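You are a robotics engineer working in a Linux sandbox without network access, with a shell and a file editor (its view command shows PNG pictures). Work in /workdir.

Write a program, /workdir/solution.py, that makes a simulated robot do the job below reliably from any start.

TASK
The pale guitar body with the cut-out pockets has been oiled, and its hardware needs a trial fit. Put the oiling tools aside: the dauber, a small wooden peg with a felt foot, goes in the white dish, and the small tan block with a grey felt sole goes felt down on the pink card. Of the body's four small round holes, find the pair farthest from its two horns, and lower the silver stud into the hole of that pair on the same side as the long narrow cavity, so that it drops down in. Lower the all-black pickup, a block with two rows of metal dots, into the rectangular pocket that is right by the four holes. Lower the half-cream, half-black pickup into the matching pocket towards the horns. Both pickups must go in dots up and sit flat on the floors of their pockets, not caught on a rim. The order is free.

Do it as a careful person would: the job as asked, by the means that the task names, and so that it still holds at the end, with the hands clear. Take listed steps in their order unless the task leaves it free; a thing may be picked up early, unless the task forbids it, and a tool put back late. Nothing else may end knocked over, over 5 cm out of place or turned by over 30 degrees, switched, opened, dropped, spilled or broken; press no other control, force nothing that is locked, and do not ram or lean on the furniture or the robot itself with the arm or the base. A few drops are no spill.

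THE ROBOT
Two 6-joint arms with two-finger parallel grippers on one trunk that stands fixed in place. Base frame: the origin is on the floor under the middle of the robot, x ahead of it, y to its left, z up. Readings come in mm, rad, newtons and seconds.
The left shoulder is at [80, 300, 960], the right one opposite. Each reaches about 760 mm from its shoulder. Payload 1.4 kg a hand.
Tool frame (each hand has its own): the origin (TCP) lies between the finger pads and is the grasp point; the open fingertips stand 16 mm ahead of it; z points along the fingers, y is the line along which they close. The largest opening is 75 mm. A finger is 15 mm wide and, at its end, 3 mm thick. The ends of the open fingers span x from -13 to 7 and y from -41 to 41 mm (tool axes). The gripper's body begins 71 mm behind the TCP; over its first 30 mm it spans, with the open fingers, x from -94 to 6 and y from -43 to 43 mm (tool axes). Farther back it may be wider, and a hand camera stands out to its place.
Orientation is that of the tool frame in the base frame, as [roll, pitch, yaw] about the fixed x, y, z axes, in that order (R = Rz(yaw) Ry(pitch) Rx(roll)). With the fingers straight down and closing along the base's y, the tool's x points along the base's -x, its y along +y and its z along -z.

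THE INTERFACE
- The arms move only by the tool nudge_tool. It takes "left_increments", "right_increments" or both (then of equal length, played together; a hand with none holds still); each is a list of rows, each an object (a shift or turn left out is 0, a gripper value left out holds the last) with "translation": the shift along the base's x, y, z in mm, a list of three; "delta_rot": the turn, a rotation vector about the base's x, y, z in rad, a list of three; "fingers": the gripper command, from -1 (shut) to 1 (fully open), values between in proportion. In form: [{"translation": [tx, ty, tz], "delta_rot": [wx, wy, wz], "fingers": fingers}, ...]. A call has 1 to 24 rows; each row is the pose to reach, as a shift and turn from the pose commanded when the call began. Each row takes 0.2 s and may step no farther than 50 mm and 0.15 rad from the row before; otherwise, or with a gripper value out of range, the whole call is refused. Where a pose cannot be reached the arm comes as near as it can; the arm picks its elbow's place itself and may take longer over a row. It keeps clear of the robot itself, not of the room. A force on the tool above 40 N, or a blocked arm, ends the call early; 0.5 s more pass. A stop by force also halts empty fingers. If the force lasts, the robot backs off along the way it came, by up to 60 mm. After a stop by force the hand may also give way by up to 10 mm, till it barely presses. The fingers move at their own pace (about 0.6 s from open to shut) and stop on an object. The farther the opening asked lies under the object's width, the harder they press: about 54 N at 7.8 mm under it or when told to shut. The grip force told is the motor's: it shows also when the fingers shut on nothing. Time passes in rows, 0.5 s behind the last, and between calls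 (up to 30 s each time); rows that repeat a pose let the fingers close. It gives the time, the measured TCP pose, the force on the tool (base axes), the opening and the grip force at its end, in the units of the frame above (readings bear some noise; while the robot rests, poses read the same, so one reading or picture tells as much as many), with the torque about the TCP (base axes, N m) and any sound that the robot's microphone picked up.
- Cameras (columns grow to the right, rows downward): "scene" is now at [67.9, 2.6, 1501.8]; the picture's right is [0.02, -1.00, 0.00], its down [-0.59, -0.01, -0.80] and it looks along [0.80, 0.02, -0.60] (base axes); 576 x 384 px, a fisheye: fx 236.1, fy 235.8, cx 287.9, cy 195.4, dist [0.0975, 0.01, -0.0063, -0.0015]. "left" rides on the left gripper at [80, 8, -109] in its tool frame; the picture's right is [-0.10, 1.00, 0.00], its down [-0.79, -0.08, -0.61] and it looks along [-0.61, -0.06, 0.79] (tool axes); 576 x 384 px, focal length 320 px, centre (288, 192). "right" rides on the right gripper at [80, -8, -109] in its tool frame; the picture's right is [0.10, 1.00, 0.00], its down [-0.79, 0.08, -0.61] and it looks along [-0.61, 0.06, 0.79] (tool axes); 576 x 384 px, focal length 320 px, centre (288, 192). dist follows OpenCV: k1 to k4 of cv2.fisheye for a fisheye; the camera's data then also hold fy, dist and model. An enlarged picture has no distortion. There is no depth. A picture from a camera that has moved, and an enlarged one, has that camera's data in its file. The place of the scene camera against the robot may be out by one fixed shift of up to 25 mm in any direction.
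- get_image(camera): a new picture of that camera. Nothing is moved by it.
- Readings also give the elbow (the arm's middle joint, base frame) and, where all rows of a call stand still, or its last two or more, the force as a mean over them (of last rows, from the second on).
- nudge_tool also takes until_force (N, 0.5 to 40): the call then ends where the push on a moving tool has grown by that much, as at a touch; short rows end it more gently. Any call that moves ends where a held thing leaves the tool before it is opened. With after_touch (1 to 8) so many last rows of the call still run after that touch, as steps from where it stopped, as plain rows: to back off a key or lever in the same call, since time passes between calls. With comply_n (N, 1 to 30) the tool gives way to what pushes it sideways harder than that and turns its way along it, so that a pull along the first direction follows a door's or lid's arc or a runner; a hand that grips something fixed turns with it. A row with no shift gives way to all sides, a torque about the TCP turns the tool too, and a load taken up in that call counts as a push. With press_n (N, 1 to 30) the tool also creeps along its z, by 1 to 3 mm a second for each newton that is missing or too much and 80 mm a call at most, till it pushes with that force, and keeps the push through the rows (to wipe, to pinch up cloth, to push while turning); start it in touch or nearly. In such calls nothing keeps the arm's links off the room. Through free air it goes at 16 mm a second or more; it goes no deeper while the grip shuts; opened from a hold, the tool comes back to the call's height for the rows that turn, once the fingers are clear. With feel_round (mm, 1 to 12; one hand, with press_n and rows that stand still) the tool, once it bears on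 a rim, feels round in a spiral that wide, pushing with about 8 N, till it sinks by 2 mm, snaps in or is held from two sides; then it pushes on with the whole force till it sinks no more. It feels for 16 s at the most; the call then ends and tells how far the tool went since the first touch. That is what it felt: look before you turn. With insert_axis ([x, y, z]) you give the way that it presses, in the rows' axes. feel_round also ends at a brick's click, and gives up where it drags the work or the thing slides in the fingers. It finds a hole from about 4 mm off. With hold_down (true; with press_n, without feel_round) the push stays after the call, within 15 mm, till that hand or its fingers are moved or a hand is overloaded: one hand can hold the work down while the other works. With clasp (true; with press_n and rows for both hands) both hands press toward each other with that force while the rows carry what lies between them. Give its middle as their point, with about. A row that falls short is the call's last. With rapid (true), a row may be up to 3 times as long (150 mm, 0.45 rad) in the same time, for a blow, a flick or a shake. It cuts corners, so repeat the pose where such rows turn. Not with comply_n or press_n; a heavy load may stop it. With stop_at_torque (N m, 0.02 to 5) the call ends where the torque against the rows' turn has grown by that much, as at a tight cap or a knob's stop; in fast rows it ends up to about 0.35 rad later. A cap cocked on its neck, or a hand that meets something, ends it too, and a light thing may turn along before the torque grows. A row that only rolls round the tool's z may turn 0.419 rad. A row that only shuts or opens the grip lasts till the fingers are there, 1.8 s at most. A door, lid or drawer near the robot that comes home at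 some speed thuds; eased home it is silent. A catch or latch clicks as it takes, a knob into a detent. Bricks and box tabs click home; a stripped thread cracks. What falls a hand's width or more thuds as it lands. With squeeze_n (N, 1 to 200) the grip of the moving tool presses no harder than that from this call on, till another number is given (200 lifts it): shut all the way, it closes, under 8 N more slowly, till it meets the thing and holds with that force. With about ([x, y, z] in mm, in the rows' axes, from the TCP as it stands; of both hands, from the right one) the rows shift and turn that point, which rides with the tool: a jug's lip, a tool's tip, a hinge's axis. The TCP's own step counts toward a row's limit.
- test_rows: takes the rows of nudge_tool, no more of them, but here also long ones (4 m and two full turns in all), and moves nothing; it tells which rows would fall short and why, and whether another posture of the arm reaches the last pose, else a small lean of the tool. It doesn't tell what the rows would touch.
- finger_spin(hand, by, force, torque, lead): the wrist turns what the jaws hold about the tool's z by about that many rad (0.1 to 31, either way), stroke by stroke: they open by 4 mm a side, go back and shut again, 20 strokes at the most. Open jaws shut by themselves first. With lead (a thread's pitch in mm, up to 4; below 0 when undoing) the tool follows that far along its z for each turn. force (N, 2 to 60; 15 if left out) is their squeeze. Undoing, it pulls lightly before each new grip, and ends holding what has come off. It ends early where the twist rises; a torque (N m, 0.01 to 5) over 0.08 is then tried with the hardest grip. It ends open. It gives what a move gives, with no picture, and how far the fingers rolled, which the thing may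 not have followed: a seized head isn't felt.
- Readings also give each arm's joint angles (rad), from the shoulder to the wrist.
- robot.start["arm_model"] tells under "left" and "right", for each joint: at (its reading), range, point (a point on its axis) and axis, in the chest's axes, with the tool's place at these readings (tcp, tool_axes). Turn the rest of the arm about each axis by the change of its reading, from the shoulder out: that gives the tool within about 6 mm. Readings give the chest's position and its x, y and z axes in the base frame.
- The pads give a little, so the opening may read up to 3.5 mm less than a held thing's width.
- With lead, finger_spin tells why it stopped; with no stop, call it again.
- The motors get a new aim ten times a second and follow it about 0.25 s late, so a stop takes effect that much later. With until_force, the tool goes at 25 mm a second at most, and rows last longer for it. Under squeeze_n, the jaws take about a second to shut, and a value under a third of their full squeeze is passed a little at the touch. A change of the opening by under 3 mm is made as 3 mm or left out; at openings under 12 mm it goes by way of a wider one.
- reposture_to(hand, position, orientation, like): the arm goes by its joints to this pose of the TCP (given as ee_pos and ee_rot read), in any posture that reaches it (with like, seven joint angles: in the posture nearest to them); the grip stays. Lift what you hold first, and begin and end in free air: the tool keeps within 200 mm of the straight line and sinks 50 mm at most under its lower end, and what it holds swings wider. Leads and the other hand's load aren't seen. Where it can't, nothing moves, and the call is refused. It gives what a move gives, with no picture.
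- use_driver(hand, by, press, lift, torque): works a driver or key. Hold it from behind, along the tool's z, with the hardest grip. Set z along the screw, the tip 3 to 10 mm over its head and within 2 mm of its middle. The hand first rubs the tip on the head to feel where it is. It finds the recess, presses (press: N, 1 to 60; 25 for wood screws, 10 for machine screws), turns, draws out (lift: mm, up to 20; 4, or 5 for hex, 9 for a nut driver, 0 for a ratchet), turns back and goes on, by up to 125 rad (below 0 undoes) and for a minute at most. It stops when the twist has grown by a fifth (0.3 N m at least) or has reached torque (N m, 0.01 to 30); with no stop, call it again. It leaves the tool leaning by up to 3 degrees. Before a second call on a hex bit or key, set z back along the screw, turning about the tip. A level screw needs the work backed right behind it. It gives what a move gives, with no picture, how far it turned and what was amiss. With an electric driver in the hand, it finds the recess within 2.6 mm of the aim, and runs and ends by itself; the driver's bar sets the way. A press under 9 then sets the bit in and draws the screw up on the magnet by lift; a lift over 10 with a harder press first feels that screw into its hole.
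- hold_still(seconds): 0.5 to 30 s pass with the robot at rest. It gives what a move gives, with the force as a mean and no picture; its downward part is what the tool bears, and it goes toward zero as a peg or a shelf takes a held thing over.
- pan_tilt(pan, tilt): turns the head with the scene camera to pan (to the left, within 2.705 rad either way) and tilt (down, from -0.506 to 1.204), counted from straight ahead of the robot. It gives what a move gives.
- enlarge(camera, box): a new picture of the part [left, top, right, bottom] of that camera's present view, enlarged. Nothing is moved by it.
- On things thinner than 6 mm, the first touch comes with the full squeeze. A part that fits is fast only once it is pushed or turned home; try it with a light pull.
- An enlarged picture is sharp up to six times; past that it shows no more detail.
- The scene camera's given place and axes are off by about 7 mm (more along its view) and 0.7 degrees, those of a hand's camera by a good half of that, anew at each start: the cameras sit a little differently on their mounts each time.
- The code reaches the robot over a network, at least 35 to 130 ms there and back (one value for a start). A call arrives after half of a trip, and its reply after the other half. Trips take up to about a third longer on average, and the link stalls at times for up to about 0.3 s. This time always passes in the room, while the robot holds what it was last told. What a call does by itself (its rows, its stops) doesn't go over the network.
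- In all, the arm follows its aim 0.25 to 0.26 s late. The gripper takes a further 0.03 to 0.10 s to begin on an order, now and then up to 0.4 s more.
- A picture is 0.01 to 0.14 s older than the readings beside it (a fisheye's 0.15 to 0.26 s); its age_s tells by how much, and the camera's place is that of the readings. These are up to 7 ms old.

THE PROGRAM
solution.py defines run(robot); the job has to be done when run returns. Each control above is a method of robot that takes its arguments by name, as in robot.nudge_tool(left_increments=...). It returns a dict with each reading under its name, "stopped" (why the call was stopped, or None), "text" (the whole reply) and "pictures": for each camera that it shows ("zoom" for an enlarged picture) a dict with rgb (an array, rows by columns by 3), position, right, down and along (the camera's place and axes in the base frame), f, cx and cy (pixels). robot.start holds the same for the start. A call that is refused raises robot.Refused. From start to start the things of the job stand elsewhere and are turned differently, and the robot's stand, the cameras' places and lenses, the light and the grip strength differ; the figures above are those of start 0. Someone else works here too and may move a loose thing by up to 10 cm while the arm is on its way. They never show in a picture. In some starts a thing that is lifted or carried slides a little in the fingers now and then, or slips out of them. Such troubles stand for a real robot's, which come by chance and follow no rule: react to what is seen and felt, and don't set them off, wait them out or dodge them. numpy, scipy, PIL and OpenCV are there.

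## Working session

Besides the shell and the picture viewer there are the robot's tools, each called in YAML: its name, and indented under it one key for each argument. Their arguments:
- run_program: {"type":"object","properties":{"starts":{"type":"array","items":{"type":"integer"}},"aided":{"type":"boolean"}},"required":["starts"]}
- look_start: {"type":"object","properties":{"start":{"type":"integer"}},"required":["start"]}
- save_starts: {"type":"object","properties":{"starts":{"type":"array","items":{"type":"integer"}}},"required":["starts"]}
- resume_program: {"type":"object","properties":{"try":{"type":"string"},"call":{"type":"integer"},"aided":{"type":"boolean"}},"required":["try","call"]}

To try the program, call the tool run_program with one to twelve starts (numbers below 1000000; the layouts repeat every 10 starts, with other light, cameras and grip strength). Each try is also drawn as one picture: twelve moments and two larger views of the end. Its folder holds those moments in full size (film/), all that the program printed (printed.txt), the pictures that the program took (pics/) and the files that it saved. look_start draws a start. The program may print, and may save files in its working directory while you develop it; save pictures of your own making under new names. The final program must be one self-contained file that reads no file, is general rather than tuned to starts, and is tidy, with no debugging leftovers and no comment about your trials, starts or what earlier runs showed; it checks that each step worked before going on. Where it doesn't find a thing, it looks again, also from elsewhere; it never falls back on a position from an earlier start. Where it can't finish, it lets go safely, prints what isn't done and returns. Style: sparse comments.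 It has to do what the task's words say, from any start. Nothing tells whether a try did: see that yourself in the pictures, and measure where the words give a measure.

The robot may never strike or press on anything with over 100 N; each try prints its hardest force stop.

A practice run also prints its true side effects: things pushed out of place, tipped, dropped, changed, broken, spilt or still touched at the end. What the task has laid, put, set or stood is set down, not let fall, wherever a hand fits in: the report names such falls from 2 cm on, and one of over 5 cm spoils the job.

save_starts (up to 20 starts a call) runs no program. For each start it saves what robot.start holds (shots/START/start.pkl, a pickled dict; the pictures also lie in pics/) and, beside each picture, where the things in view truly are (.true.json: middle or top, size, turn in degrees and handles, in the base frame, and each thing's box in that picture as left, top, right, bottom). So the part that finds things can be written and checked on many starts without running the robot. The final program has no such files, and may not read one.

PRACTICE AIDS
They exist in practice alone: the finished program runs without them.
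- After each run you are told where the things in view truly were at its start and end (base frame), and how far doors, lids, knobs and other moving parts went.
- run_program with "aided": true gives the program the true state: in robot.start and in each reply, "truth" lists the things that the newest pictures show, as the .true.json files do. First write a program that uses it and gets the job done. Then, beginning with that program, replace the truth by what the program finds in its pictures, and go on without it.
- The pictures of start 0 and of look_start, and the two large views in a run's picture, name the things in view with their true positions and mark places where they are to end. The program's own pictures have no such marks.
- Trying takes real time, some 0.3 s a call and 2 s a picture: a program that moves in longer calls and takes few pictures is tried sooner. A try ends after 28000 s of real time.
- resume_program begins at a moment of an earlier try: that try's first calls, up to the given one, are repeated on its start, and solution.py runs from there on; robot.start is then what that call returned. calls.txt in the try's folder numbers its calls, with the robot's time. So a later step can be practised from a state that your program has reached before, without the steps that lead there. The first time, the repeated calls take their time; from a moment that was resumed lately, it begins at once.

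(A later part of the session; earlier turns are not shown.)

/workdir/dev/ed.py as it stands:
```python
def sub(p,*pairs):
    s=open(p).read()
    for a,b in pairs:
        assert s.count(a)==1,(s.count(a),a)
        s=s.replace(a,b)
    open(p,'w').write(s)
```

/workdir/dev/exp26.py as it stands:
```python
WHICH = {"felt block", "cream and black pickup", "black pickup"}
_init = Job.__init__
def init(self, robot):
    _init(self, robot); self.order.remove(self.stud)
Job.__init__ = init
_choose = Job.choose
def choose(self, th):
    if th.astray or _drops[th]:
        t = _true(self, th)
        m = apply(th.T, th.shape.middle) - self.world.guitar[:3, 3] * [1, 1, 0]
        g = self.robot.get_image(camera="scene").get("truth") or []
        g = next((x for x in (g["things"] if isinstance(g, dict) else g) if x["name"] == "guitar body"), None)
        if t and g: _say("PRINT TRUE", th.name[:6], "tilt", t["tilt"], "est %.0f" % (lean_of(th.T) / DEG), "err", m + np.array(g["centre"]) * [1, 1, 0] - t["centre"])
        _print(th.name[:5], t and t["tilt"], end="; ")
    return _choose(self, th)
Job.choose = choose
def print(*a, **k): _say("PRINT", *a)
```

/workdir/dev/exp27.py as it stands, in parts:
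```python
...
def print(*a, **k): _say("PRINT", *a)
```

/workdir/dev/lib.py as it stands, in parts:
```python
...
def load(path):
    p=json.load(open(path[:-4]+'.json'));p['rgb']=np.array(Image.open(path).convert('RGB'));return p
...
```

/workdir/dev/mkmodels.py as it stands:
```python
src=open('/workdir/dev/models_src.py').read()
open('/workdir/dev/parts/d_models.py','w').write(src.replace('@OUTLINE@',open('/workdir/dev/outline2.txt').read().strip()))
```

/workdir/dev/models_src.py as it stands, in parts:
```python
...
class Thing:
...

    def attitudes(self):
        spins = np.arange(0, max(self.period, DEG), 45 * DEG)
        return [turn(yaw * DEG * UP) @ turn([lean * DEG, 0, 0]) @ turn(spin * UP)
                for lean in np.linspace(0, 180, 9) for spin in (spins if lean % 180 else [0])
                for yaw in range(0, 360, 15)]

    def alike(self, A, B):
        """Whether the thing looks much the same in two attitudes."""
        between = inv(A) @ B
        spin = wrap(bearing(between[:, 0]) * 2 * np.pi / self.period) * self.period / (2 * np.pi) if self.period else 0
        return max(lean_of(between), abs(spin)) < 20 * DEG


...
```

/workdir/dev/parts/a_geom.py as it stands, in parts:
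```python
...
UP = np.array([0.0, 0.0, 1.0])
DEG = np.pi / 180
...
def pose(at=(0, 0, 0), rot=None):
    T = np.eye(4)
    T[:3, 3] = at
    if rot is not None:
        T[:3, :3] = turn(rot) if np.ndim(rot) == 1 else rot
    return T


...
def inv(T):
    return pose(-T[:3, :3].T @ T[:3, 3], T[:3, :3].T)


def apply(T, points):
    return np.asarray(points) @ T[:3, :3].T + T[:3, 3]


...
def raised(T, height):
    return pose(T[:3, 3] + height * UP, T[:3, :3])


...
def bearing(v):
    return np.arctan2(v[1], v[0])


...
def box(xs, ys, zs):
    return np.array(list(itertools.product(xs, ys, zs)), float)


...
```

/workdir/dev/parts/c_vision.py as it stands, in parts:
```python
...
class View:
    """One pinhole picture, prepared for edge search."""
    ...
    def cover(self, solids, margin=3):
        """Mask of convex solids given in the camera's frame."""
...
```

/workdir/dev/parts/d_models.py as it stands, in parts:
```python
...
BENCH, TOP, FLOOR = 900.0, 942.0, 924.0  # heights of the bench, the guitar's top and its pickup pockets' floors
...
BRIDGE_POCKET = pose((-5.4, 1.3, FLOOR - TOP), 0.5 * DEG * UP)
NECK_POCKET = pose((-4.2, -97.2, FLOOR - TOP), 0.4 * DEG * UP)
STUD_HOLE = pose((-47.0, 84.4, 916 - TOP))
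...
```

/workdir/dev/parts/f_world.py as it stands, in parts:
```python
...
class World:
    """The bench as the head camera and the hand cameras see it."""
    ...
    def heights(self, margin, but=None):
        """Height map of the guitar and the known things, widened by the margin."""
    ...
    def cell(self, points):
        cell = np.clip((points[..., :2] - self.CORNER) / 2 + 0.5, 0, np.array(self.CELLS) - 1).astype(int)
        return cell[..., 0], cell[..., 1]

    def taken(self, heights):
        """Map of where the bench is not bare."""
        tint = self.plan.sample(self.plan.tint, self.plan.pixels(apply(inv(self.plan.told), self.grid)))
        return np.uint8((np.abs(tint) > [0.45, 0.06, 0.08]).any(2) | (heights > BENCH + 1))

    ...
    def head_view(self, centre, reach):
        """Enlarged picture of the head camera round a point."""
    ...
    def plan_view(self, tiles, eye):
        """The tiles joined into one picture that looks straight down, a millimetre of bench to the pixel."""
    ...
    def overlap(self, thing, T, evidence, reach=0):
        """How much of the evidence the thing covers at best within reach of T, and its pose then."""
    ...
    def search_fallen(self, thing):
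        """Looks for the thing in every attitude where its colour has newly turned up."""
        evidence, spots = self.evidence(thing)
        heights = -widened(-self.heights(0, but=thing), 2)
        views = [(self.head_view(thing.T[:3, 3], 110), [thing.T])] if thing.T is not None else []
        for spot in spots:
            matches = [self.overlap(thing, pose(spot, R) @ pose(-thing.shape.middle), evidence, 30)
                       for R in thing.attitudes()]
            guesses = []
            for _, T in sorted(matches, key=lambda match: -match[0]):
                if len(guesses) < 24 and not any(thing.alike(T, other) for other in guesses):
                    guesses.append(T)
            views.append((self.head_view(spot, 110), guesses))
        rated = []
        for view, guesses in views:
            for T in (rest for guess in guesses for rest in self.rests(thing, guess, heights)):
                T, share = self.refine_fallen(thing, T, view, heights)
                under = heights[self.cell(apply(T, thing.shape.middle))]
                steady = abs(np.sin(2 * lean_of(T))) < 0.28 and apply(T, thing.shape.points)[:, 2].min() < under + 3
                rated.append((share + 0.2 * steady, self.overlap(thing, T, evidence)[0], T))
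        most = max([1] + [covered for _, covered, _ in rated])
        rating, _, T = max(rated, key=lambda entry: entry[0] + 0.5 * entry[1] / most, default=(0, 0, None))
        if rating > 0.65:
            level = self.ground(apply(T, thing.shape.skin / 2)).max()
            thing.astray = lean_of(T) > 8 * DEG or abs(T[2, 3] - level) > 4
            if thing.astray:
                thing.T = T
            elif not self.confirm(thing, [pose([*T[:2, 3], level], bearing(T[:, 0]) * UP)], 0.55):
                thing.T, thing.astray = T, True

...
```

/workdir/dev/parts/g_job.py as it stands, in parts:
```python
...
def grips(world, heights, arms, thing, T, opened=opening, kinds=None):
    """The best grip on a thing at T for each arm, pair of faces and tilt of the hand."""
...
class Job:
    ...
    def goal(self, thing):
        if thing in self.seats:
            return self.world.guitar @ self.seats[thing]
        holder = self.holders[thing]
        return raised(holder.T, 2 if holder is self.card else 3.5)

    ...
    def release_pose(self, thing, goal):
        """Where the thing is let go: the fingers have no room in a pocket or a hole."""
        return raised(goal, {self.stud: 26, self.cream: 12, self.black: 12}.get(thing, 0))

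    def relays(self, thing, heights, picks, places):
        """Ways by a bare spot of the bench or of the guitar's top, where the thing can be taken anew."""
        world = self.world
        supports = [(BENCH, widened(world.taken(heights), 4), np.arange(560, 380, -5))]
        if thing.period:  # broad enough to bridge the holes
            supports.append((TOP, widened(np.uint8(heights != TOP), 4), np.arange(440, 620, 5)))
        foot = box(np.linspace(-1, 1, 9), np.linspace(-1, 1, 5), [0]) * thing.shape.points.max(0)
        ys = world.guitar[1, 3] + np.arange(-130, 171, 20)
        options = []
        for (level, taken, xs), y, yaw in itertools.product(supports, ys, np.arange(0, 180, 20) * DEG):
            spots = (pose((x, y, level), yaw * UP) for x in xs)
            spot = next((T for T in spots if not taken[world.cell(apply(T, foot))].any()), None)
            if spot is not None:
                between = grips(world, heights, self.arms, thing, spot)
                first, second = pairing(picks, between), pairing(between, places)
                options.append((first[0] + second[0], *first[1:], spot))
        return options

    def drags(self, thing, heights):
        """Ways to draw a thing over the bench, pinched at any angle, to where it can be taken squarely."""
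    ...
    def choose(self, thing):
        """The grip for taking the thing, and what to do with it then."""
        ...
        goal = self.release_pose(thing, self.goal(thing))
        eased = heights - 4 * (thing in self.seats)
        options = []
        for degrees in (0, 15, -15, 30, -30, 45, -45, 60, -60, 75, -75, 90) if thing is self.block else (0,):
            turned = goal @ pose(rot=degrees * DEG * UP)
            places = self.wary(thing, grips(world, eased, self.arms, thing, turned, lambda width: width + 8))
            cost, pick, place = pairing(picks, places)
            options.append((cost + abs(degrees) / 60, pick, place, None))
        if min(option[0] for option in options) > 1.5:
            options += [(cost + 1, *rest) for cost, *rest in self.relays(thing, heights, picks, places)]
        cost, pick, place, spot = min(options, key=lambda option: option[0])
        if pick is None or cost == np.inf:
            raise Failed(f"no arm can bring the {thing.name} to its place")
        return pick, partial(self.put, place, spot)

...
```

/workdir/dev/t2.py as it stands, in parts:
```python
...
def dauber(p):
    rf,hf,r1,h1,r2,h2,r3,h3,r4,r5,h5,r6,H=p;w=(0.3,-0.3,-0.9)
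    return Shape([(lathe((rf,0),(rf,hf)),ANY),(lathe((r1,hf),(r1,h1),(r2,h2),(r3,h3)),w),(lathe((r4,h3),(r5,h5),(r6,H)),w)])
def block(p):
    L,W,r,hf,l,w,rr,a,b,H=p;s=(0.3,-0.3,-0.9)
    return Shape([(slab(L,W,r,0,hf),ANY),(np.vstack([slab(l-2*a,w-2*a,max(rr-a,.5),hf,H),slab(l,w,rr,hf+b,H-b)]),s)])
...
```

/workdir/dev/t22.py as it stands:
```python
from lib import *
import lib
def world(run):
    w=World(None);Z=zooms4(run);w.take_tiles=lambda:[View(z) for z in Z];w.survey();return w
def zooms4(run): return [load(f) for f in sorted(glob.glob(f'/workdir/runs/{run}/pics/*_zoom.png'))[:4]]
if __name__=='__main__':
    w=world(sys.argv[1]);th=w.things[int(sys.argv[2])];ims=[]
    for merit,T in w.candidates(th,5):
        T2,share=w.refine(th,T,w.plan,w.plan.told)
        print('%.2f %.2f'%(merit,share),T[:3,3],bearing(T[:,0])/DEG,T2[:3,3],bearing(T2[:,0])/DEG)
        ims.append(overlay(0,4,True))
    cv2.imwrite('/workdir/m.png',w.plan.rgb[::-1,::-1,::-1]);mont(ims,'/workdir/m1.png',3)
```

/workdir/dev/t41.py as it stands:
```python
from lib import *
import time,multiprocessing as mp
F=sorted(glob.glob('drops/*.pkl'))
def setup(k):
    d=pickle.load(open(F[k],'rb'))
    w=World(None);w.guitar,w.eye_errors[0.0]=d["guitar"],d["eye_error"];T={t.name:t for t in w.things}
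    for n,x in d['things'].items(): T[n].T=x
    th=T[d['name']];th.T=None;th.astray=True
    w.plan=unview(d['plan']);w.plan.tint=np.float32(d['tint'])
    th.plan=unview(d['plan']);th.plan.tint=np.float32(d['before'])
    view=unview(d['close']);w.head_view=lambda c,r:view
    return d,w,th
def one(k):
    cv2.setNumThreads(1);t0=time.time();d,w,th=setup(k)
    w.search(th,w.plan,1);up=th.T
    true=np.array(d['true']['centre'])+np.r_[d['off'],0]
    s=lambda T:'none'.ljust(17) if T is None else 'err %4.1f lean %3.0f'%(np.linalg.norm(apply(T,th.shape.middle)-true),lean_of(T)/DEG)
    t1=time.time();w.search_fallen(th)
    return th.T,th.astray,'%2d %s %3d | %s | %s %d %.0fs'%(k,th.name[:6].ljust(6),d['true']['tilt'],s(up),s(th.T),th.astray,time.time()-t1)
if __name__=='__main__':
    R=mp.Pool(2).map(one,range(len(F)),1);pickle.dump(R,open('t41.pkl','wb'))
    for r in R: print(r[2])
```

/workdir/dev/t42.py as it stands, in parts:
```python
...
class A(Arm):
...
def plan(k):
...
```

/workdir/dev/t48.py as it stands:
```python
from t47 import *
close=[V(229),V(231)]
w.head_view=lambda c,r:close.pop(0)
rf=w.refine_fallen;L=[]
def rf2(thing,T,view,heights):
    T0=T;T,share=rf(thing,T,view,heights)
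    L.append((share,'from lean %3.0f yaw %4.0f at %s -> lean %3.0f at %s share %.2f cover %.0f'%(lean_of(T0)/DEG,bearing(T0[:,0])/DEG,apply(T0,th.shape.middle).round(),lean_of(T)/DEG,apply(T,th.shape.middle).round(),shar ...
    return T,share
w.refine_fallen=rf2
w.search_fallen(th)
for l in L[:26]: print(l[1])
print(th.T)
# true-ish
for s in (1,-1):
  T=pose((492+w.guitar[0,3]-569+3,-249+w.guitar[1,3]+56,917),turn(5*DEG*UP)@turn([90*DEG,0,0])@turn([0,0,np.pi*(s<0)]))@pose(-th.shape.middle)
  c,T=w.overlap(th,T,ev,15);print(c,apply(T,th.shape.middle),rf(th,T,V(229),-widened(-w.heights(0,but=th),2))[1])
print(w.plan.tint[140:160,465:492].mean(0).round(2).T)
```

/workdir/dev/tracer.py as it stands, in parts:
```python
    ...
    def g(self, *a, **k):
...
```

```bash
cd /workdir/dev; R=../runs/062_start204; n=$(grep -n "no arm can bring" $R/trace.txt | head -1 | cut -d: -f1); sed -n "$((n-12)),$((n+1))p" $R/trace.txt | cut -c1-170; grep -n "^choose" $R/trace.txt | cut -c1-230; sed -n "$((n+3)),$((n+30))p" $R/trace.txt | grep -m2 "guitar" | cut -c1-100; ls $R/pics/*zoom.png | wc -l
```

```text
    send r 4 t 687.7 miss [ 0.2  0.4 -0.6] gap 45.6 F [4.0, -3.4, 5.2] room 0.90 [-325.8 -540.1  154.2] head -49.5 tilt 31.8 roll -0.8  
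survey #148 share 0.97 hits 1350 moved(cam) [ 0.  0. -0.] [-0.  0.  0.] [627.5 -16.  942. ] 
inspect dauber #149 share 0.95 hits 104 moved(cam) [ 0. -0.  0.] [-0.  0. -0.] [ -19.  -393.4  -38.5] yaw -29.6 lean 0.0
inspect felt block #150 share 0.98 hits 174 moved(cam) [ 0.  0. -0.] [0. 0. 0.] [-107.2  425.   -40. ] yaw 171.8 lean 0.0
inspect cream and black pickup #151 share 0.20 hits 61 moved(cam) [ 0.1 -4.1  4. ] [0.  2.1 2.2] [  1.6 -97.4 -18. ] yaw -2.6 lean 0.0
inspect cream and black pickup #152 share 0.96 hits 272 moved(cam) [-0.2 -0.1  0.1] [-0.  -0.1 -0.1] [-117.3 -334.3  -42. ] yaw -98.1 lean 0.0
inspect cream and black pickup #153 share 0.97 hits 274 moved(cam) [-0.9  0.8 -0.8] [0. 0. 0.] [-117.2 -334.3  -42. ] yaw -98.2 lean 0.0
PRINT FALLEN cream  [-117.2 -334.3  -42. ] yaw -98.2 lean 0.0 False 
inspect black pickup #154 share 0.91 hits 271 moved(cam) [-0.  0.  0.] [-0. -0. -0.] [-23.  266.8 -42. ] yaw 4.0 lean 0.0
inspect stud #155 share 0.85 hits 68 moved(cam) [-0.  0.  0.] [-0.  0. -0.] [ -21.5 -193.   -42. ] yaw -0.7 lean 0.0
inspect white dish #156 share 0.78 hits 154 moved(cam) [-0.  0. -0.] [-0.  0. -0.] [ -25.  -392.8  -42.1] yaw -0.7 lean 0.0
inspect pink card #157 share 1.00 hits 232 moved(cam) [ 0.1  0.1 -0. ] [-0.  0.  0.] [-110.6  423.6  -42.1] yaw 171.7 lean 0.0
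choose cream and black pickup no arm can bring the cream and black pickup to its place
PRINT no arm can bring the cream and black pickup to its place
34:choose dauber ('right', '0.1 0.1', '[ -12.7 -107.5   26.2] head 16.9 tilt 42.5 roll 0.0', '[ -30.9 -391.5   18.6] head -11.9 tilt 42.5 roll 0.0', False)
77:choose felt block ('left', '0.1 0.6', '[-41.1 197.6  27.6] head -0.7 tilt 37.5 roll 0.0', '[-112.4  418.   -12.4] head 81.6 tilt 37.5 roll -0.0', False)
111:choose felt block ('left', '0.7 0.4', '[-46.8 261.7   3.7] head -66.6 tilt 52.5 roll 0.0', '[-118.   424.3  -13.9] head -8.4 tilt 52.5 roll 0.0', False)
148:choose cream and black pickup ('right', '0.1 0.1', '[-116.8 -211.8  -18.4] head -0.6 tilt 42.5 roll 0.0', '[-10.  -97.2  17.6] head 0.4 tilt 42.5 roll 0.0', False)
177:choose cream and black pickup ('right', '0.8 0.0', '[ -61.9 -230.7  -20.5] head 14.4 tilt 20.0 roll 0.8', None, False)
216:choose cream and black pickup ('right', '0.5 0.0', '[-117.8 -319.   -20. ] head -4.0 tilt 10.0 roll 0.3', None, False)
254:choose cream and black pickup ('right', '0.5 0.0', '[-121.9 -411.1  -20. ] head -16.9 tilt 10.0 roll 0.3', None, False)
290:choose cream and black pickup ('right', '0.8 0.0', '[-116.9 -317.2  -19.5] head -94.2 tilt 20.0 roll 0.2', None, False)
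327:choose cream and black pickup ('right', '0.0 0.0', '[-122.9 -409.3   -2.6] head 8.7 tilt 15.0 roll 0.2', None, False)
365:choose cream and black pickup ('right', '0.7 0.0', '[-124.5 -266.6   -3.7] head 27.5 tilt 60.0 roll -0.6', None, False)
406:choose cream and black pickup no arm can bring the cream and black pickup to its place
416:choose black pickup ('left', '0.0 0.2', '[-28.  266.5 -17.4] head 4.0 tilt 32.5 roll 0.0', '[-115.5  149.6   24.6] head 19.3 tilt 32.5 roll 0.0', '[-110.7  151.3   -0. ] yaw 19.3 lean 0.0')
450:choose black pickup ('left', '0.4 0.2', '[-90.4 178.5  24.8] head 14.2 tilt 30.0 roll 0.0', '[-115.3  149.7   24.8] head 19.3 tilt 30.0 roll 0.0', '[-110.7  151.3    0. ] yaw 19.3 lean 0.0')
489:choose black pickup ('right', '0.4 0.5', '[-114.7  150.8   22.3] head 19.4 tilt 55.0 roll 0.0', '[-12.    1.2  16.3] head 0.5 tilt 55.0 roll 0.0', False)
553:choose cream and black pickup no arm can bring the cream and black pickup to its place
  guitar True #166 share 0.98 hits 102 moved(cam) [ 0.1 -0.3  1. ] [-0.2  0.   0.2] tool [-47.5 265.
264
```

```bash
cd /workdir/dev; cat > t49.py <<'E'
from t42 import *
RR='/workdir/runs/062_start204'
def V(n): return View(load(f'{RR}/pics/{n:03d}_zoom.png'))
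d=pickle.load(open(sorted(glob.glob(RR+'/snap_166.pkl'))[0],'rb'))
J=Job.__new__(Job);w=J.world=World(None);w.guitar,w.eye_errors[0.0]=d['guitar'],d['eye_error'];T={t.name:t for t in w.things}
for n,x in d['things'].items(): T[n].T=x
import re
Z=sorted(glob.glob(RR+'/pics/*zoom.json'));F_=[json.load(open(f)) for f in Z]
tiles=[k for k in range(len(Z)-3) if all(F_[k+i]['position'][2]>1400 and F_[k+i]['f']<900 for i in range(4)) and abs(F_[k]['along'][1])<0.1]
k=tiles[-5];t=[View(load(Z[k+i][:-5]+'.png')) for i in range(4)];w.plan=w.plan_view(t,t[0].told@w.eye_error)
J.arms=[A('left'),A('right')];J.dauber,J.block,J.cream,J.black,J.stud,J.dish,J.card=w.things
J.seats={J.cream:NECK_POCKET,J.black:BRIDGE_POCKET,J.stud:STUD_HOLE};J.holders={J.dauber:J.dish,J.block:J.card};J.setbacks=Counter()
print(d['args'][0][1],d['args'][0][2]['error'].round(3))
for a in J.arms: a.error[:3]=d['args'][0][2]['error'][:3]
if __name__=='__main__':
    th=J.cream;print(th.T[:3,3]);H=w.heights(2,but=th)
    picks=grips(w,H,J.arms,th,th.T);print([(k[0][0],round(k[1],1),k[2],round(k[3]/DEG),round(g.cost,1)) for k,g in picks.items()])
    places=grips(w,H-4,J.arms,th,J.release_pose(th,J.goal(th)),lambda x:x+8);print([(k[0][0],round(k[1],1),k[2],round(k[3]/DEG),round(g.cost,1)) for k,g in places.items()])
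    o=J.relays(th,H,picks,places);print(len(o),sorted([(round(x[0],1),x[3][:3,3].round().tolist()) for x in o])[:8])
    print(sorted([round(x[0],1) for x in J.drags(th,H)])[:8])
    tk=cv2.resize(w.taken(H)*255,None,fx=2,fy=2,interpolation=0)
    cv2.imwrite('v.png',np.vstack([w.plan.rgb[:450,200:1300,::-1],np.dstack([tk]*3)[:450,200:1300]]))
E
python3 t49.py
```

```text
left [ -9.34 -10.61  -0.02   0.    -0.    -0.01  -0.    -0.    -0.06  -0.04   0.     0.7   -2.07  -0.9    0.     0.    -0.03  -0.01  -0.32   0.37  -0.     0.     0.  ]
[ 514.13 -351.6   900.  ]
[('r', 1.6, 0, 15, np.float64(0.6)), ('r', 1.6, 0, 18, np.float64(0.6)), ('r', 1.6, 0, 20, np.float64(0.6)), ('r', 1.6, 0, 22, np.float64(0.5)), ('r', 1.6, 0, 25, np.float64(0.5)), ('r', 1.6, 0, 28, np.float64(0.5)), ('r', 1.6, 0, 30, np.float64(0.5)), ('r', 1.6, 0, 32, np.float64(0.5)), ('r', 1.6, 0, 35, np.float64(0.5)), ('r', 1.6, 0, 38, np.float64(0.5)), ('r', 1.6, 0, 40, np.float64(0.6)), ('r', 1.6, 0, 42, np.float64(0.6)), ('r', 1.6, 0, 45, np.float64(0.6)), ('r', 1.6, 0, 48, np.float64(0.7)), ('r', 1.6, 0, 50, np.float64(0.7)), ('r', 1.6, 0, 52, np.float64(0.8)), ('r', 1.6, 0, 55, np.float64(1.5))]
[('r', 0, 0, 42, np.float64(2.6)), ('r', 0, 0, 45, np.float64(1.2)), ('r', 0, 0, 48, np.float64(0.2)), ('r', 0, 0, 50, np.float64(0.3)), ('r', 0, 0, 52, np.float64(0.3)), ('r', 0, 0, 55, np.float64(0.4)), ('r', 0, 14, 40, np.float64(2.7)), ('r', 0, 14, 42, np.float64(1.3)), ('r', 0, 14, 45, np.float64(0.5)), ('r', 0, 14, 48, np.float64(0.5)), ('r', 0, 14, 50, np.float64(0.6)), ('r', 0, 14, 52, np.float64(0.6)), ('r', 0, 14, 55, np.float64(0.7))]
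61 [(np.float64(inf), [490.0, -146.0, 900.0]), (np.float64(inf), [490.0, -126.0, 900.0]), (np.float64(inf), [490.0, -106.0, 900.0]), (np.float64(inf), [490.0, -86.0, 900.0]), (np.float64(inf), [515.0, 134.0, 942.0]), (inf, [520.0, 134.0, 942.0]), (np.float64(inf), [525.0, 134.0, 942.0]), (inf, [525.0, 134.0, 942.0])]
[np.float64(1.0), np.float64(1.0), np.float64(1.0), np.float64(1.0), np.float64(1.0), np.float64(1.0), np.float64(1.0), np.float64(1.0)]
```

View /workdir/dev/v.png

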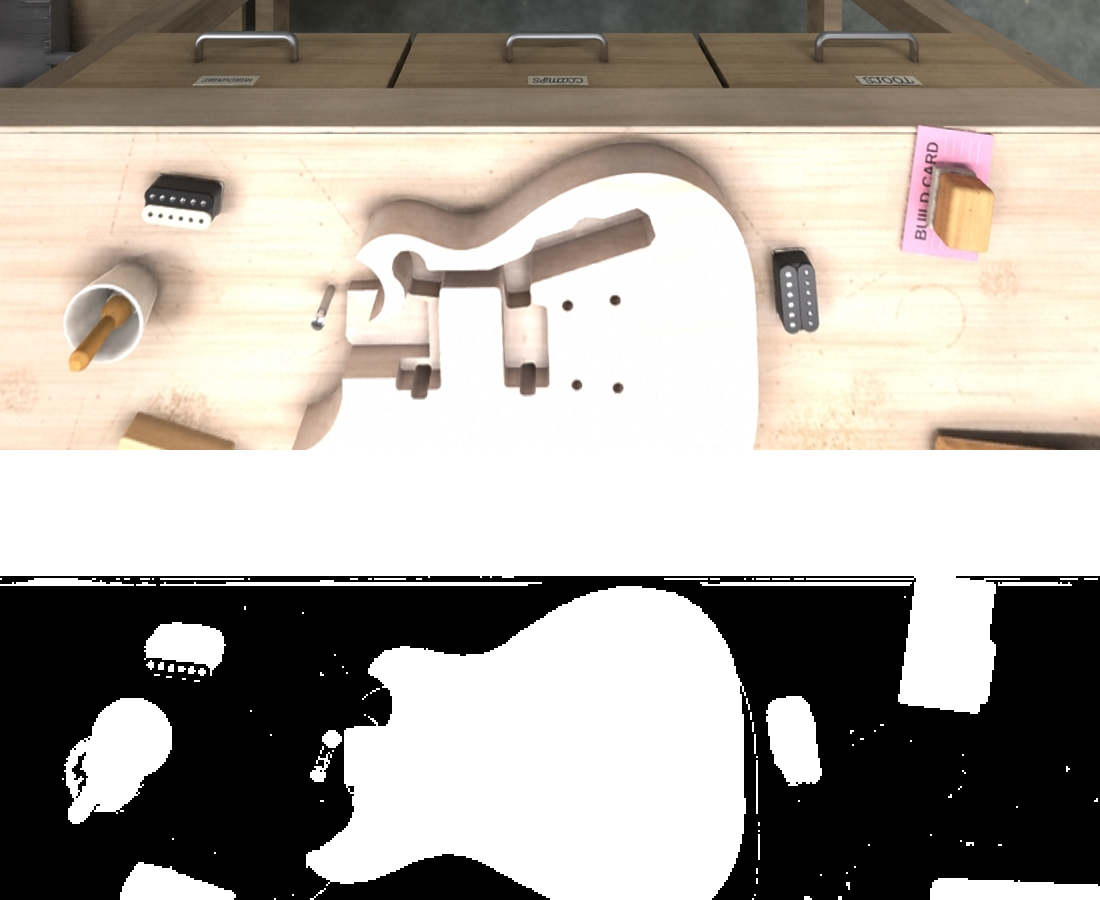

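```bash
cd /workdir/dev; cat mkplans.py | cut -c1-220; ls plans | head -40 | tr '\n' ' '; grep -l "relays\|choose" t*.py; python3 - <<'E'
import pickle,glob
for f in sorted(glob.glob('/workdir/dev/drops/*.pkl')):
    d=pickle.load(open(f,'rb'));print(f[-22:],d['guitar'][:2,3].round(),end=' | ')
E
```

```text
from t22 import *
import multiprocessing as mp
cv2.setNumThreads(1)
def one(run):
    n=int(run.split('start')[1]);out=f'/workdir/dev/plans/{n}.pkl'
    if os.path.exists(out): return
    try: w=world(run)
    except Exception as e: print(run,e);return
    p=w.plan
    pickle.dump(dict(run=run,png=cv2.imencode('.png',p.rgb)[1].tobytes(),f=p.f,c=p.centre,told=p.told,guitar=w.guitar),open(out,'wb'))
if __name__=='__main__':
    os.makedirs('plans',exist_ok=True)
    runs={}
    for d in sorted(glob.glob('/workdir/runs/0[3-9]*')):
        if os.path.exists(d+'/trace.txt') and len(glob.glob(d+'/pics/*zoom.png'))>4: runs[d.split('start')[1]]=d.split('/')[-1]
    print(len(runs))
    with mp.Pool() as P: P.map(one,list(runs.values()),1)
20.pkl 21.pkl 23.pkl 26.pkl 28.pkl 30.pkl 31.pkl 32.pkl 33.pkl 34.pkl 35.pkl 36.pkl 37.pkl 38.pkl 39.pkl 40.pkl 41.pkl 42.pkl 43.pkl 44.pkl 45.pkl 46.pkl 47.pkl 48.pkl 49.pkl 50.pkl 51.pkl 52.pkl 53.pkl 54.pkl 55.pkl 56.pkl 57.pkl 58.pkl 59.pkl 60.pkl 61.pkl 62.pkl 63.pkl 64.pkl t13.py
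t15.py
t17.py
t31.py
t32.py
t49.py
t6.py
tracer.py
ps/start200_drop_0.pkl [628. -60.] | ps/start200_drop_1.pkl [628. -60.] | ps/start200_drop_3.pkl [628. -60.] | ps/start200_drop_4.pkl [628. -60.] | ps/start201_drop_0.pkl [572. -72.] | ps/start201_drop_1.pkl [572. -72.] | ps/start201_drop_2.pkl [572. -72.] | ps/start201_drop_3.pkl [572. -72.] | ps/start201_drop_4.pkl [572. -72.] | ps/start202_drop_0.pkl [595. -60.] | ps/start202_drop_1.pkl [596. -60.] | ps/start202_drop_3.pkl [596. -60.] | ps/start202_drop_4.pkl [596. -60.] | ps/start203_drop_0.pkl [616.   4.] | ps/start203_drop_1.pkl [616.   4.] | ps/start203_drop_2.pkl [616.   4.] | ps/start203_drop_4.pkl [616.   4.] | ps/start205_drop_0.pkl [576. -72.] | ps/start205_drop_1.pkl [576. -72.] | ps/start205_drop_3.pkl [576. -72.] | ps/start205_drop_4.pkl [576. -72.] | ps/start206_drop_0.pkl [ 628. -124.] | ps/start206_drop_1.pkl [ 628. -124.] | ps/start206_drop_2.pkl [ 628. -124.] | ps/start206_drop_3.pkl [ 628. -124.] | ps/start206_drop_4.pkl [ 628. -124.] | ps/start207_drop_0.pkl [568. -76.] | ps/start207_drop_2.pkl [568. -76.] | ps/start207_drop_3.pkl [568. -76.] | ps/start208_drop_0.pkl [592.  -0.] | ps/start208_drop_1.pkl [592.  -0.] | ps/start208_drop_3.pkl [592.  -0.] | ps/start208_drop_4.pkl [592.  -0.] | 
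```

```bash
cd /workdir/dev; cat t32.py | cut -c1-250; cat t31.py | cut -c1-250; tail -5 t31.out
```

```text
from t13 import *
import t31
def setup(seed):
    import types
    got={}
    class Stop(Exception): pass
    orig=Job.choose
    def spy(self,th):
        try: return orig(self,th)
        except Failed:
            got['j'],got['th']=self,th;raise Stop
    Job.choose=spy
    try: t31.one(seed)
    except Stop: pass
    Job.choose=orig
    return got['j'],got['th']
for seed in map(int,sys.argv[1:]):
    j,th=setup(seed);w=j.world;h=w.heights(2,but=th);arm=j.arms[0]
    point=apply(th.T,th.grip_height*UP);print('seed',seed,point,'card',j.card.T[:3,3],bearing(j.card.T[:,0])/DEG,'err',arm.error[:3],arm.error[6:11]/DEG,arm.error[11:14])
    for angle,width,short in th.grips:
        for heading in bearing(th.T[:,0])+angle+np.array([0,np.pi]):
            aside=abs(wrap(heading-arm.azimuth(point)))
            if aside>110*DEG: continue
            row=''
            for tilt in np.arange(25,61,5)*DEG:
                tool=pose(point-short*turn(heading*UP)[:,0],hand_axes(heading,tilt))@pose(-PAD)
                row+=' %5.2f/%3.0f/%3.0f'%(arm.room(tool),w.clearance(h,apply(tool,arm.body(opening(width)))),w.clearance(h,apply(tool,arm.body(width+8))))
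            print(width,short,'aside %.0f'%(aside/DEG),row)
from t13 import *
import multiprocessing as mp
cv2.setNumThreads(1)
RUNS=['048_start90','048_start85','048_start83','048_start86','048_start88']
import functools,copy
_state=functools.lru_cache(None)(state)
def state(*a): return copy.deepcopy(_state(*a))
def one(seed):
    rng=np.random.default_rng(seed);run=RUNS[seed%5]
    j=state(run,13);j.arms=state(run,47).arms;w=j.world;s=int(run.split('start')[1])%10
    g0=np.r_[TRUTH[s]['guitar body']['centre'][:2],942];off=w.guitar[:3,3]-g0
    g=np.array([rng.choice([569,619]),rng.choice([-6,-56,-106]),942.])
    shift=pose(g-g0);w.guitar=shift@w.guitar
    for t in w.things: t.T=shift@t.T
    w.plan.tint=0*w.plan.tint
    def at(dx,dy): return pose(np.array([g[0]+dx,g[1]+dy,900])+off*[1,1,0],rng.uniform(0,2*np.pi)*UP)
    def free(th):
        h=w.heights(6,but=th);p=apply(th.T,th.shape.points)
        p=np.vstack([p,th.T[:3,3],(p+th.T[:3,3])/2,along(closed(p[cv2.convexHull(np.float32(p[:,:2]),returnPoints=False)[:,0]]),4)[0]])
        return h[w.cell(p)].max()<BENCH+0.5 and p[:,0].min()>g[0]-200
    for t in (j.dish,j.card,j.black): t.T=None
    for th,xr,yr in ((j.dish,(-85,65),(-460,-265)),(j.card,(-140,30),(300,550)),(j.black,(-110,75),(255,420))):
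        while True:
            th.T=at(rng.uniform(*xr),rng.uniform(*yr))
            if free(th): break
    moved=''
    if seed%2:
        th=[j.dish,j.card,j.black,j.cream,j.stud][rng.integers(5)];T0=th.T
        while True:
            a=rng.uniform(0,2*np.pi);r=rng.uniform(30,100)
            th.T=nudged(T0,np.r_[r*np.cos(a),r*np.sin(a),0,0,0,rng.uniform(-.5,.5)])
            if free(th): break
        moved=th.name[:6]
    line=f'{seed} g{g[:2]} moved {moved}:';bad=False;worst=0
    for th in j.order:
        line+=' | '+th.name[:5]
        for hop in range(4):
            try:
                pick,seq=j.choose(th);place,spot=seq.args if seq.func.__name__=='put' else (None,None)
                if seq.func.__name__=='drag': spot=pose(seq.args[1])@th.T;line+=' DRAG%s t%.0f'%(seq.args[1][:2].round(),np.arccos(-pick.tool[2,2])/DEG)
            except Failed as e:
                h=j.holders.get(th,th)
                line+=' FAIL picks %d at %s yaw %.0f rel %s'%(len(grips(w,w.heights(2,but=th),j.arms,th,th.T)),(h.T[:2,3]-off[:2]).round(),bearing(h.T[:,0])/DEG%180,(h.T[:2,3]-off[:2]-g[:2]).round());bad=True;break
            line+=' %s%d[%.1f %.1f]'%(pick.arm.side[0],pick.width,pick.cost,place.cost if place else 0)
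            worst=max(worst,pick.cost,place.cost if place else 0)
            if spot is not None: th.T=spot
            elif th is j.stud and place: th.T=raised(j.goal(th),18)
            else: th.T=j.goal(th);break
        else: line+=' LOOP';bad=True
    return bad,worst,line
if __name__=='__main__':
    R=[]
    with mp.Pool(1) as P:
        for r in P.imap_unordered(one,eval(sys.argv[1])): R.append(r);print(int(r[0]),'%.1f'%r[1],r[2],file=sys.stderr,flush=True)
    print('bad',sum(r[0] for r in R),'of',len(R))
    for r in sorted(R,key=lambda r:(-r[0],-r[1]))[:16]: print(r[2])
```

```bash
cd /workdir/dev; cp -r parts parts_old_12; python3 - <<'E'
from ed import sub
sub('parts/g_job.py',("def relays(self, thing, heights, picks, places):","def relays(self, thing, heights, picks, places, offsets):"),
("""        ys = world.guitar[1, 3] + np.arange(-130, 171, 20)
""","""        ys = world.guitar[1, 3] + offsets
"""),
("""        if min(option[0] for option in options) > 1.5:
            options += [(cost + 1, *rest) for cost, *rest in self.relays(thing, heights, picks, places)]
""","""        for bearable, offsets in ((1.5, np.r_[-130:171:20]), (8, np.r_[-400:-190:40, 240:450:40])):
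            if min(option[0] for option in options) > bearable:
                options += [(cost + 1, *rest) for cost, *rest in self.relays(thing, heights, picks, places, offsets)]
"""))
E
cat > t50.py <<'E'
from t42 import *
FIRST=[k for k,f in enumerate(F) if f.endswith('_0.pkl')]
def job(k):
    d,w,th=setup(k);w.plan=th.plan
    J=Job.__new__(Job);J.world=w;J.arms=[A('left'),A('right')];J.dauber,J.block,J.cream,J.black,J.stud,J.dish,J.card=w.things
    J.seats={J.cream:NECK_POCKET,J.black:BRIDGE_POCKET,J.stud:STUD_HOLE};J.holders={J.dauber:J.dish,J.block:J.card};J.setbacks=Counter()
    for a in J.arms: a.error[:2]=-np.array(d['off'])*-1
    th.astray=False
    return J
def one(seed):
    cv2.setNumThreads(1);rng=np.random.default_rng(seed);j=job(FIRST[seed%len(FIRST)]);w=j.world
    th=[j.cream,j.black,j.block][seed//len(FIRST)%3]
    j.dauber.T=j.goal(j.dauber)
    def erase(t):
        m=w.plan.cover([apply(inv(w.plan.told)@t.T,t.shape.points)],8);w.plan.tint[m>0]=0
    if th is not j.block: j.block.T=j.goal(j.block)
    if th is j.black: erase(j.cream);j.cream.T=j.goal(j.cream)
    erase(th);g=w.guitar[:3,3]
    xr,yr={j.cream:((-130,40),(-330,-30)),j.black:((-130,60),(60,420)),j.block:((-130,40),(100,480))}[th]
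    while True:
        T=pose((g[0]+rng.uniform(*xr),g[1]+rng.uniform(*yr),0),rng.uniform(0,7)*UP);h=w.heights(3,but=th)
        p=apply(T,box(np.linspace(-1,1,9),np.linspace(-1,1,5),[0])*th.shape.points.max(0));z=h[w.cell(p)]
        if z.max()==BENCH or (z.max()==TOP and (z==TOP).mean()>.8): th.T=raised(T,z.max());break
    line='%d g%s %s at %s yaw %.0f:'%(seed,g[:2].round(),th.name[:5],(th.T[:3,3]-g).round(),bearing(th.T[:,0])/DEG%180);bad=False;worst=0;t0=time.time()
    for hop in range(5):
        try:
            pick,seq=j.choose(th);place,spot=seq.args if seq.func.__name__=='put' else (None,None)
            if seq.func.__name__=='drag': spot=pose(seq.args[1])@th.T;line+=' DRAG'
        except Failed as e:
            line+=' FAIL picks %s'%sorted({(k[0][0],g_.width) for k,g_ in grips(w,w.heights(2,but=th),j.arms,th,th.T).items()});bad=True;break
        line+=' %s%d[%.1f %.1f]'%(pick.arm.side[0],pick.width,pick.cost,place.cost if place else 0)
        worst=max(worst,pick.cost,place.cost if place else 0)
        if spot is None: break
        line+='>%s'%(spot[:3,3]-g).round();th.T=spot
    else: line+=' LOOP';bad=True
    return bad,worst,line+' %.0fs'%(time.time()-t0)
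if __name__=='__main__':
    R_=mp.Pool(2).map(one,eval(sys.argv[1]),1)
    print('bad',sum(r[0] for r in R_),'of',len(R_))
    for r in sorted(R_,key=lambda r:(-r[0],-r[1]))[:int(sys.argv[2])]: print(r[2])
E
timeout 570 python3 t50.py "range(96)" 24
```

```text
bad 1 of 96
51 g[616.   4.] cream at [  30. -238.  -42.] yaw 102: FAIL picks [] 11s
76 g[576. -72.] cream at [-35. -40.  -0.] yaw 90: r34[1.5 0.4] 5s
59 g[616.   4.] black at [-18. 357. -42.] yaw 47: l34[1.2 0.8] 5s
35 g[616.   4.] black at [50. 95.  0.] yaw 0: l34[1.0 0.8] 5s
60 g[576. -72.] black at [ 58. 371. -42.] yaw 41: l34[0.9 1.0] 5s
80 g[628. -60.] black at [10. 67. -0.] yaw 15: r34[0.9 0.6] 6s
10 g[595. -60.] black at [ 52. 135.   0.] yaw 152: l34[0.5 0.8] 0s
38 g[568. -76.] black at [-38. 150.   0.] yaw 109: l34[0.6 0.8] 0s
31 g[592.  -0.] cream at [  24. -310.  -42.] yaw 90: r66[0.5 0.7]>[-152.  -50.  -42.] r34[0.3 0.1] 5s
83 g[616.   4.] black at [-70.  76.   0.] yaw 72: r34[0.7 0.5] 0s
63 g[592.  -0.] black at [-24. 417. -42.] yaw 79: l34[0.7 0.3] 0s
75 g[616.   4.] cream at [ -94. -284.  -42.] yaw 86: r66[0.5 0.7]>[-146.  -50.  -42.] r34[0.4 0.2] 5s
14 g[568. -76.] black at [ 28. 190.   0.] yaw 102: l66[0.7 0.6]>[-38.  70.   0.] r34[0.1 0.1] 4s
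86 g[568. -76.] black at [-13. 123.   0.] yaw 67: r34[0.7 0.7] 0s
43 g[616.   4.] felt  at [-19. 117.   0.] yaw 8: l39[0.2 0.7] 1s
85 g[ 628. -124.] black at [-122.  230.  -42.] yaw 6: r34[0.7 0.6] 0s
50 g[595. -60.] cream at [  35. -259.  -42.] yaw 79: r66[0.5 0.7]>[-150.  -50.  -42.] r34[0.4 0.0] 5s
56 g[628. -60.] black at [ 8. 66. -0.] yaw 33: r34[0.6 0.4] 0s
12 g[576. -72.] black at [-82. 401. -42.] yaw 76: l34[0.6 0.3]>[-111.  150.   -0.] r34[0.1 0.1] 5s
9 g[572. -72.] black at [ 35. 163.  -0.] yaw 62: l66[0.6 0.6]>[-37.  70.  -0.] r34[0.1 0.1] 5s
73 g[572. -72.] cream at [ -46. -239.  -42.] yaw 108: r34[0.6 0.0] 0s
28 g[576. -72.] cream at [ 15. -65.  -0.] yaw 127: r66[0.6 0.6]>[-141. -130.  -42.] r34[0.5 0.0] 5s
68 g[576. -72.] felt  at [-24. 471. -42.] yaw 98: l59[0.0 0.6] 1s
52 g[576. -72.] cream at [ -62. -325.  -42.] yaw 98: r34[0.6 0.0] 0s
```

```bash
cd /workdir/dev; python3 - <<'E'
from ed import sub
sub('models_src.py',("""    def attitudes(self):
""","""    def attitudes(self, leans):
"""),("""                for lean in np.linspace(0, 180, 9) for spin in (spins if lean % 180 else [0])
                for yaw in range(0, 360, 15)]
""","""                for lean in leans for spin in (spins if lean % 180 else [0]) for yaw in range(0, 360, 15)]
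"""))
sub('parts/f_world.py',("""        for spot in spots:
            matches = [self.overlap(thing, pose(spot, R) @ pose(-thing.shape.middle), evidence, 30)
                       for R in thing.attitudes()]
            guesses = []
            for _, T in sorted(matches, key=lambda match: -match[0]):
                if len(guesses) < 24 and not any(thing.alike(T, other) for other in guesses):
                    guesses.append(T)
            views.append((self.head_view(spot, 110), guesses))
""","""        for spot in spots:
            guesses = []
            for leans, count in (((0, 90, 180), 16), ((22, 45, 68, 112, 135, 158), 30)):  # flat, or else propped up
                matches = [self.overlap(thing, pose(spot, R) @ pose(-thing.shape.middle), evidence, 30)
                           for R in thing.attitudes(leans)]
                for _, T in sorted(matches, key=lambda match: -match[0]):
                    if len(guesses) < count and not any(thing.alike(T, other) for other in guesses):
                        guesses.append(T)
            views.append((self.head_view(spot, 110), guesses))
"""))
E
python3 mkmodels.py; python3 t48.py | sed -n '1,17p;28,32p'; cat > t51.py <<'E'
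from t49 import *
p,s=J.choose(J.cream);print(p.width,p.cost,s.args[0].cost,s.args[1][:3,3],bearing(s.args[1][:,0])/DEG)
J.cream.T=s.args[1];p,s=J.choose(J.cream);print(p.width,p.cost,s.args[0].cost,s.args[1])
E
python3 t51.py
```

```text
[array([ 489.78, -271.25,  920.  ]), array([ 533.19, -268.35,  920.  ])]
from lean   0 yaw  180 at [ 502. -280.  908.] -> lean   4 at [ 501. -278.  910.] share 0.00 cover 789
from lean  90 yaw   -0 at [ 492. -263.  917.] -> lean  90 at [ 491. -263.  918.] share 0.51 cover 548
from lean  90 yaw  180 at [ 491. -261.  917.] -> lean  88 at [ 492. -263.  918.] share 0.65 cover 510
from lean  90 yaw  180 at [ 491. -261.  917.] -> lean  85 at [ 492. -262.  918.] share 0.27 cover 300
from lean   0 yaw -150 at [ 509. -283.  908.] -> lean   6 at [ 508. -281.  910.] share 0.14 cover -230
from lean   0 yaw    0 at [ 500. -261.  908.] -> lean   7 at [ 499. -261.  911.] share 0.25 cover 501
from lean  90 yaw   30 at [ 479. -253.  932.] -> lean  89 at [ 481. -254.  931.] share 0.23 cover 441
from lean  90 yaw -150 at [ 480. -250.  932.] -> lean  93 at [ 481. -252.  931.] share 0.37 cover 335
from lean  90 yaw   60 at [ 483. -253.  932.] -> lean  89 at [ 482. -252.  934.] share 0.19 cover 377
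from lean  90 yaw  -15 at [ 476. -260.  932.] -> lean  93 at [ 475. -259.  930.] share 0.27 cover 392
from lean   0 yaw  150 at [ 469. -279.  908.] -> lean   1 at [ 468. -279.  908.] share 0.00 cover 331
from lean  90 yaw   -0 at [ 479. -257.  932.] -> lean  91 at [ 479. -258.  933.] share 0.18 cover 285
from lean  90 yaw  -45 at [ 476. -266.  932.] -> lean  89 at [ 475. -266.  932.] share 0.00 cover 304
from lean  90 yaw  -75 at [ 487. -273.  932.] -> lean  91 at [ 487. -273.  932.] share 0.00 cover 239
from lean  90 yaw -150 at [ 480. -250.  932.] -> lean  84 at [ 480. -251.  932.] share 0.17 cover 115
from lean  90 yaw -105 at [ 488. -278.  932.] -> lean  92 at [ 487. -278.  933.] share 0.00 cover 263
[[  -1.      0.04    0.09  491.27]
 [  -0.09   -0.03   -1.   -253.4 ]
 [  -0.04   -1.      0.03  917.61]
 [   0.      0.      0.      1.  ]]
26.063538 [ 508.31 -271.78  917.  ] 0.0
left [ -9.34 -10.61  -0.02   0.    -0.    -0.01  -0.    -0.    -0.06  -0.04   0.     0.7   -2.07  -0.9    0.     0.    -0.03  -0.01  -0.32   0.37  -0.     0.     0.  ]
66 0.5001199250146863 0.7447149277711165 [ 545.   -255.99  900.  ] 140.0
34 0.4353518072858399 0.22277967717489772 None
```

```bash
cd /workdir/dev; timeout 570 python3 t41.py | cut -d'|' -f1,3 | paste - - ; awk 'length>120' parts/*.py; cat parts/*.py tracer.py drop.py exp26.py > ../solution.py
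```

```text
 0 dauber   0 | err  1.5 lean   0 0 6s	 1 felt b   0 | err  1.8 lean   0 0 10s
 2 black   90 | err  6.1 lean  89 1 12s	 3 stud     0 | err  0.6 lean   0 0 4s
 4 dauber  96 | err  3.4 lean 100 1 4s	 5 felt b  90 | err  0.6 lean  90 1 5s
 6 cream    0 | err  1.2 lean   0 0 11s	 7 black   90 | err 22.0 lean  85 1 14s
 8 stud    86 | err  1.0 lean  86 1 2s	 9 dauber   0 | err  1.7 lean   0 0 7s
10 felt b   0 | err  4.2 lean   0 0 10s	11 black    0 | err  2.7 lean   0 0 13s
12 stud    86 | err  8.8 lean  92 1 3s	13 dauber  96 | err  1.1 lean  98 1 4s
14 felt b 180 | err  3.0 lean 179 1 5s	15 cream    0 | err  1.3 lean   0 0 34s
16 stud     0 | err  4.1 lean  21 1 5s	17 dauber   0 | err  1.0 lean   0 0 7s
18 felt b   0 | err  1.5 lean   0 0 10s	19 black  180 | err  3.9 lean 177 1 11s
20 stud     0 | err  1.0 lean   0 0 2s	21 dauber   0 | err  2.1 lean   0 0 8s
22 felt b   0 | err  4.1 lean   0 0 10s	23 cream    0 | err  1.7 lean   0 0 44s
24 black    0 | err  3.4 lean   0 0 17s	25 stud    83 | err  1.2 lean  82 1 2s
26 dauber  60 | err  3.5 lean  69 1 6s	27 cream    0 | err  3.4 lean   0 0 25s
28 black  180 | err  4.6 lean 179 1 12s	29 dauber   0 | err  1.1 lean   0 0 9s
30 felt b 154 | err  2.2 lean 162 1 6s	31 black   90 | err  3.0 lean  91 1 17s
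32 stud    48 | err 15.4 lean 106 1 6s	
```

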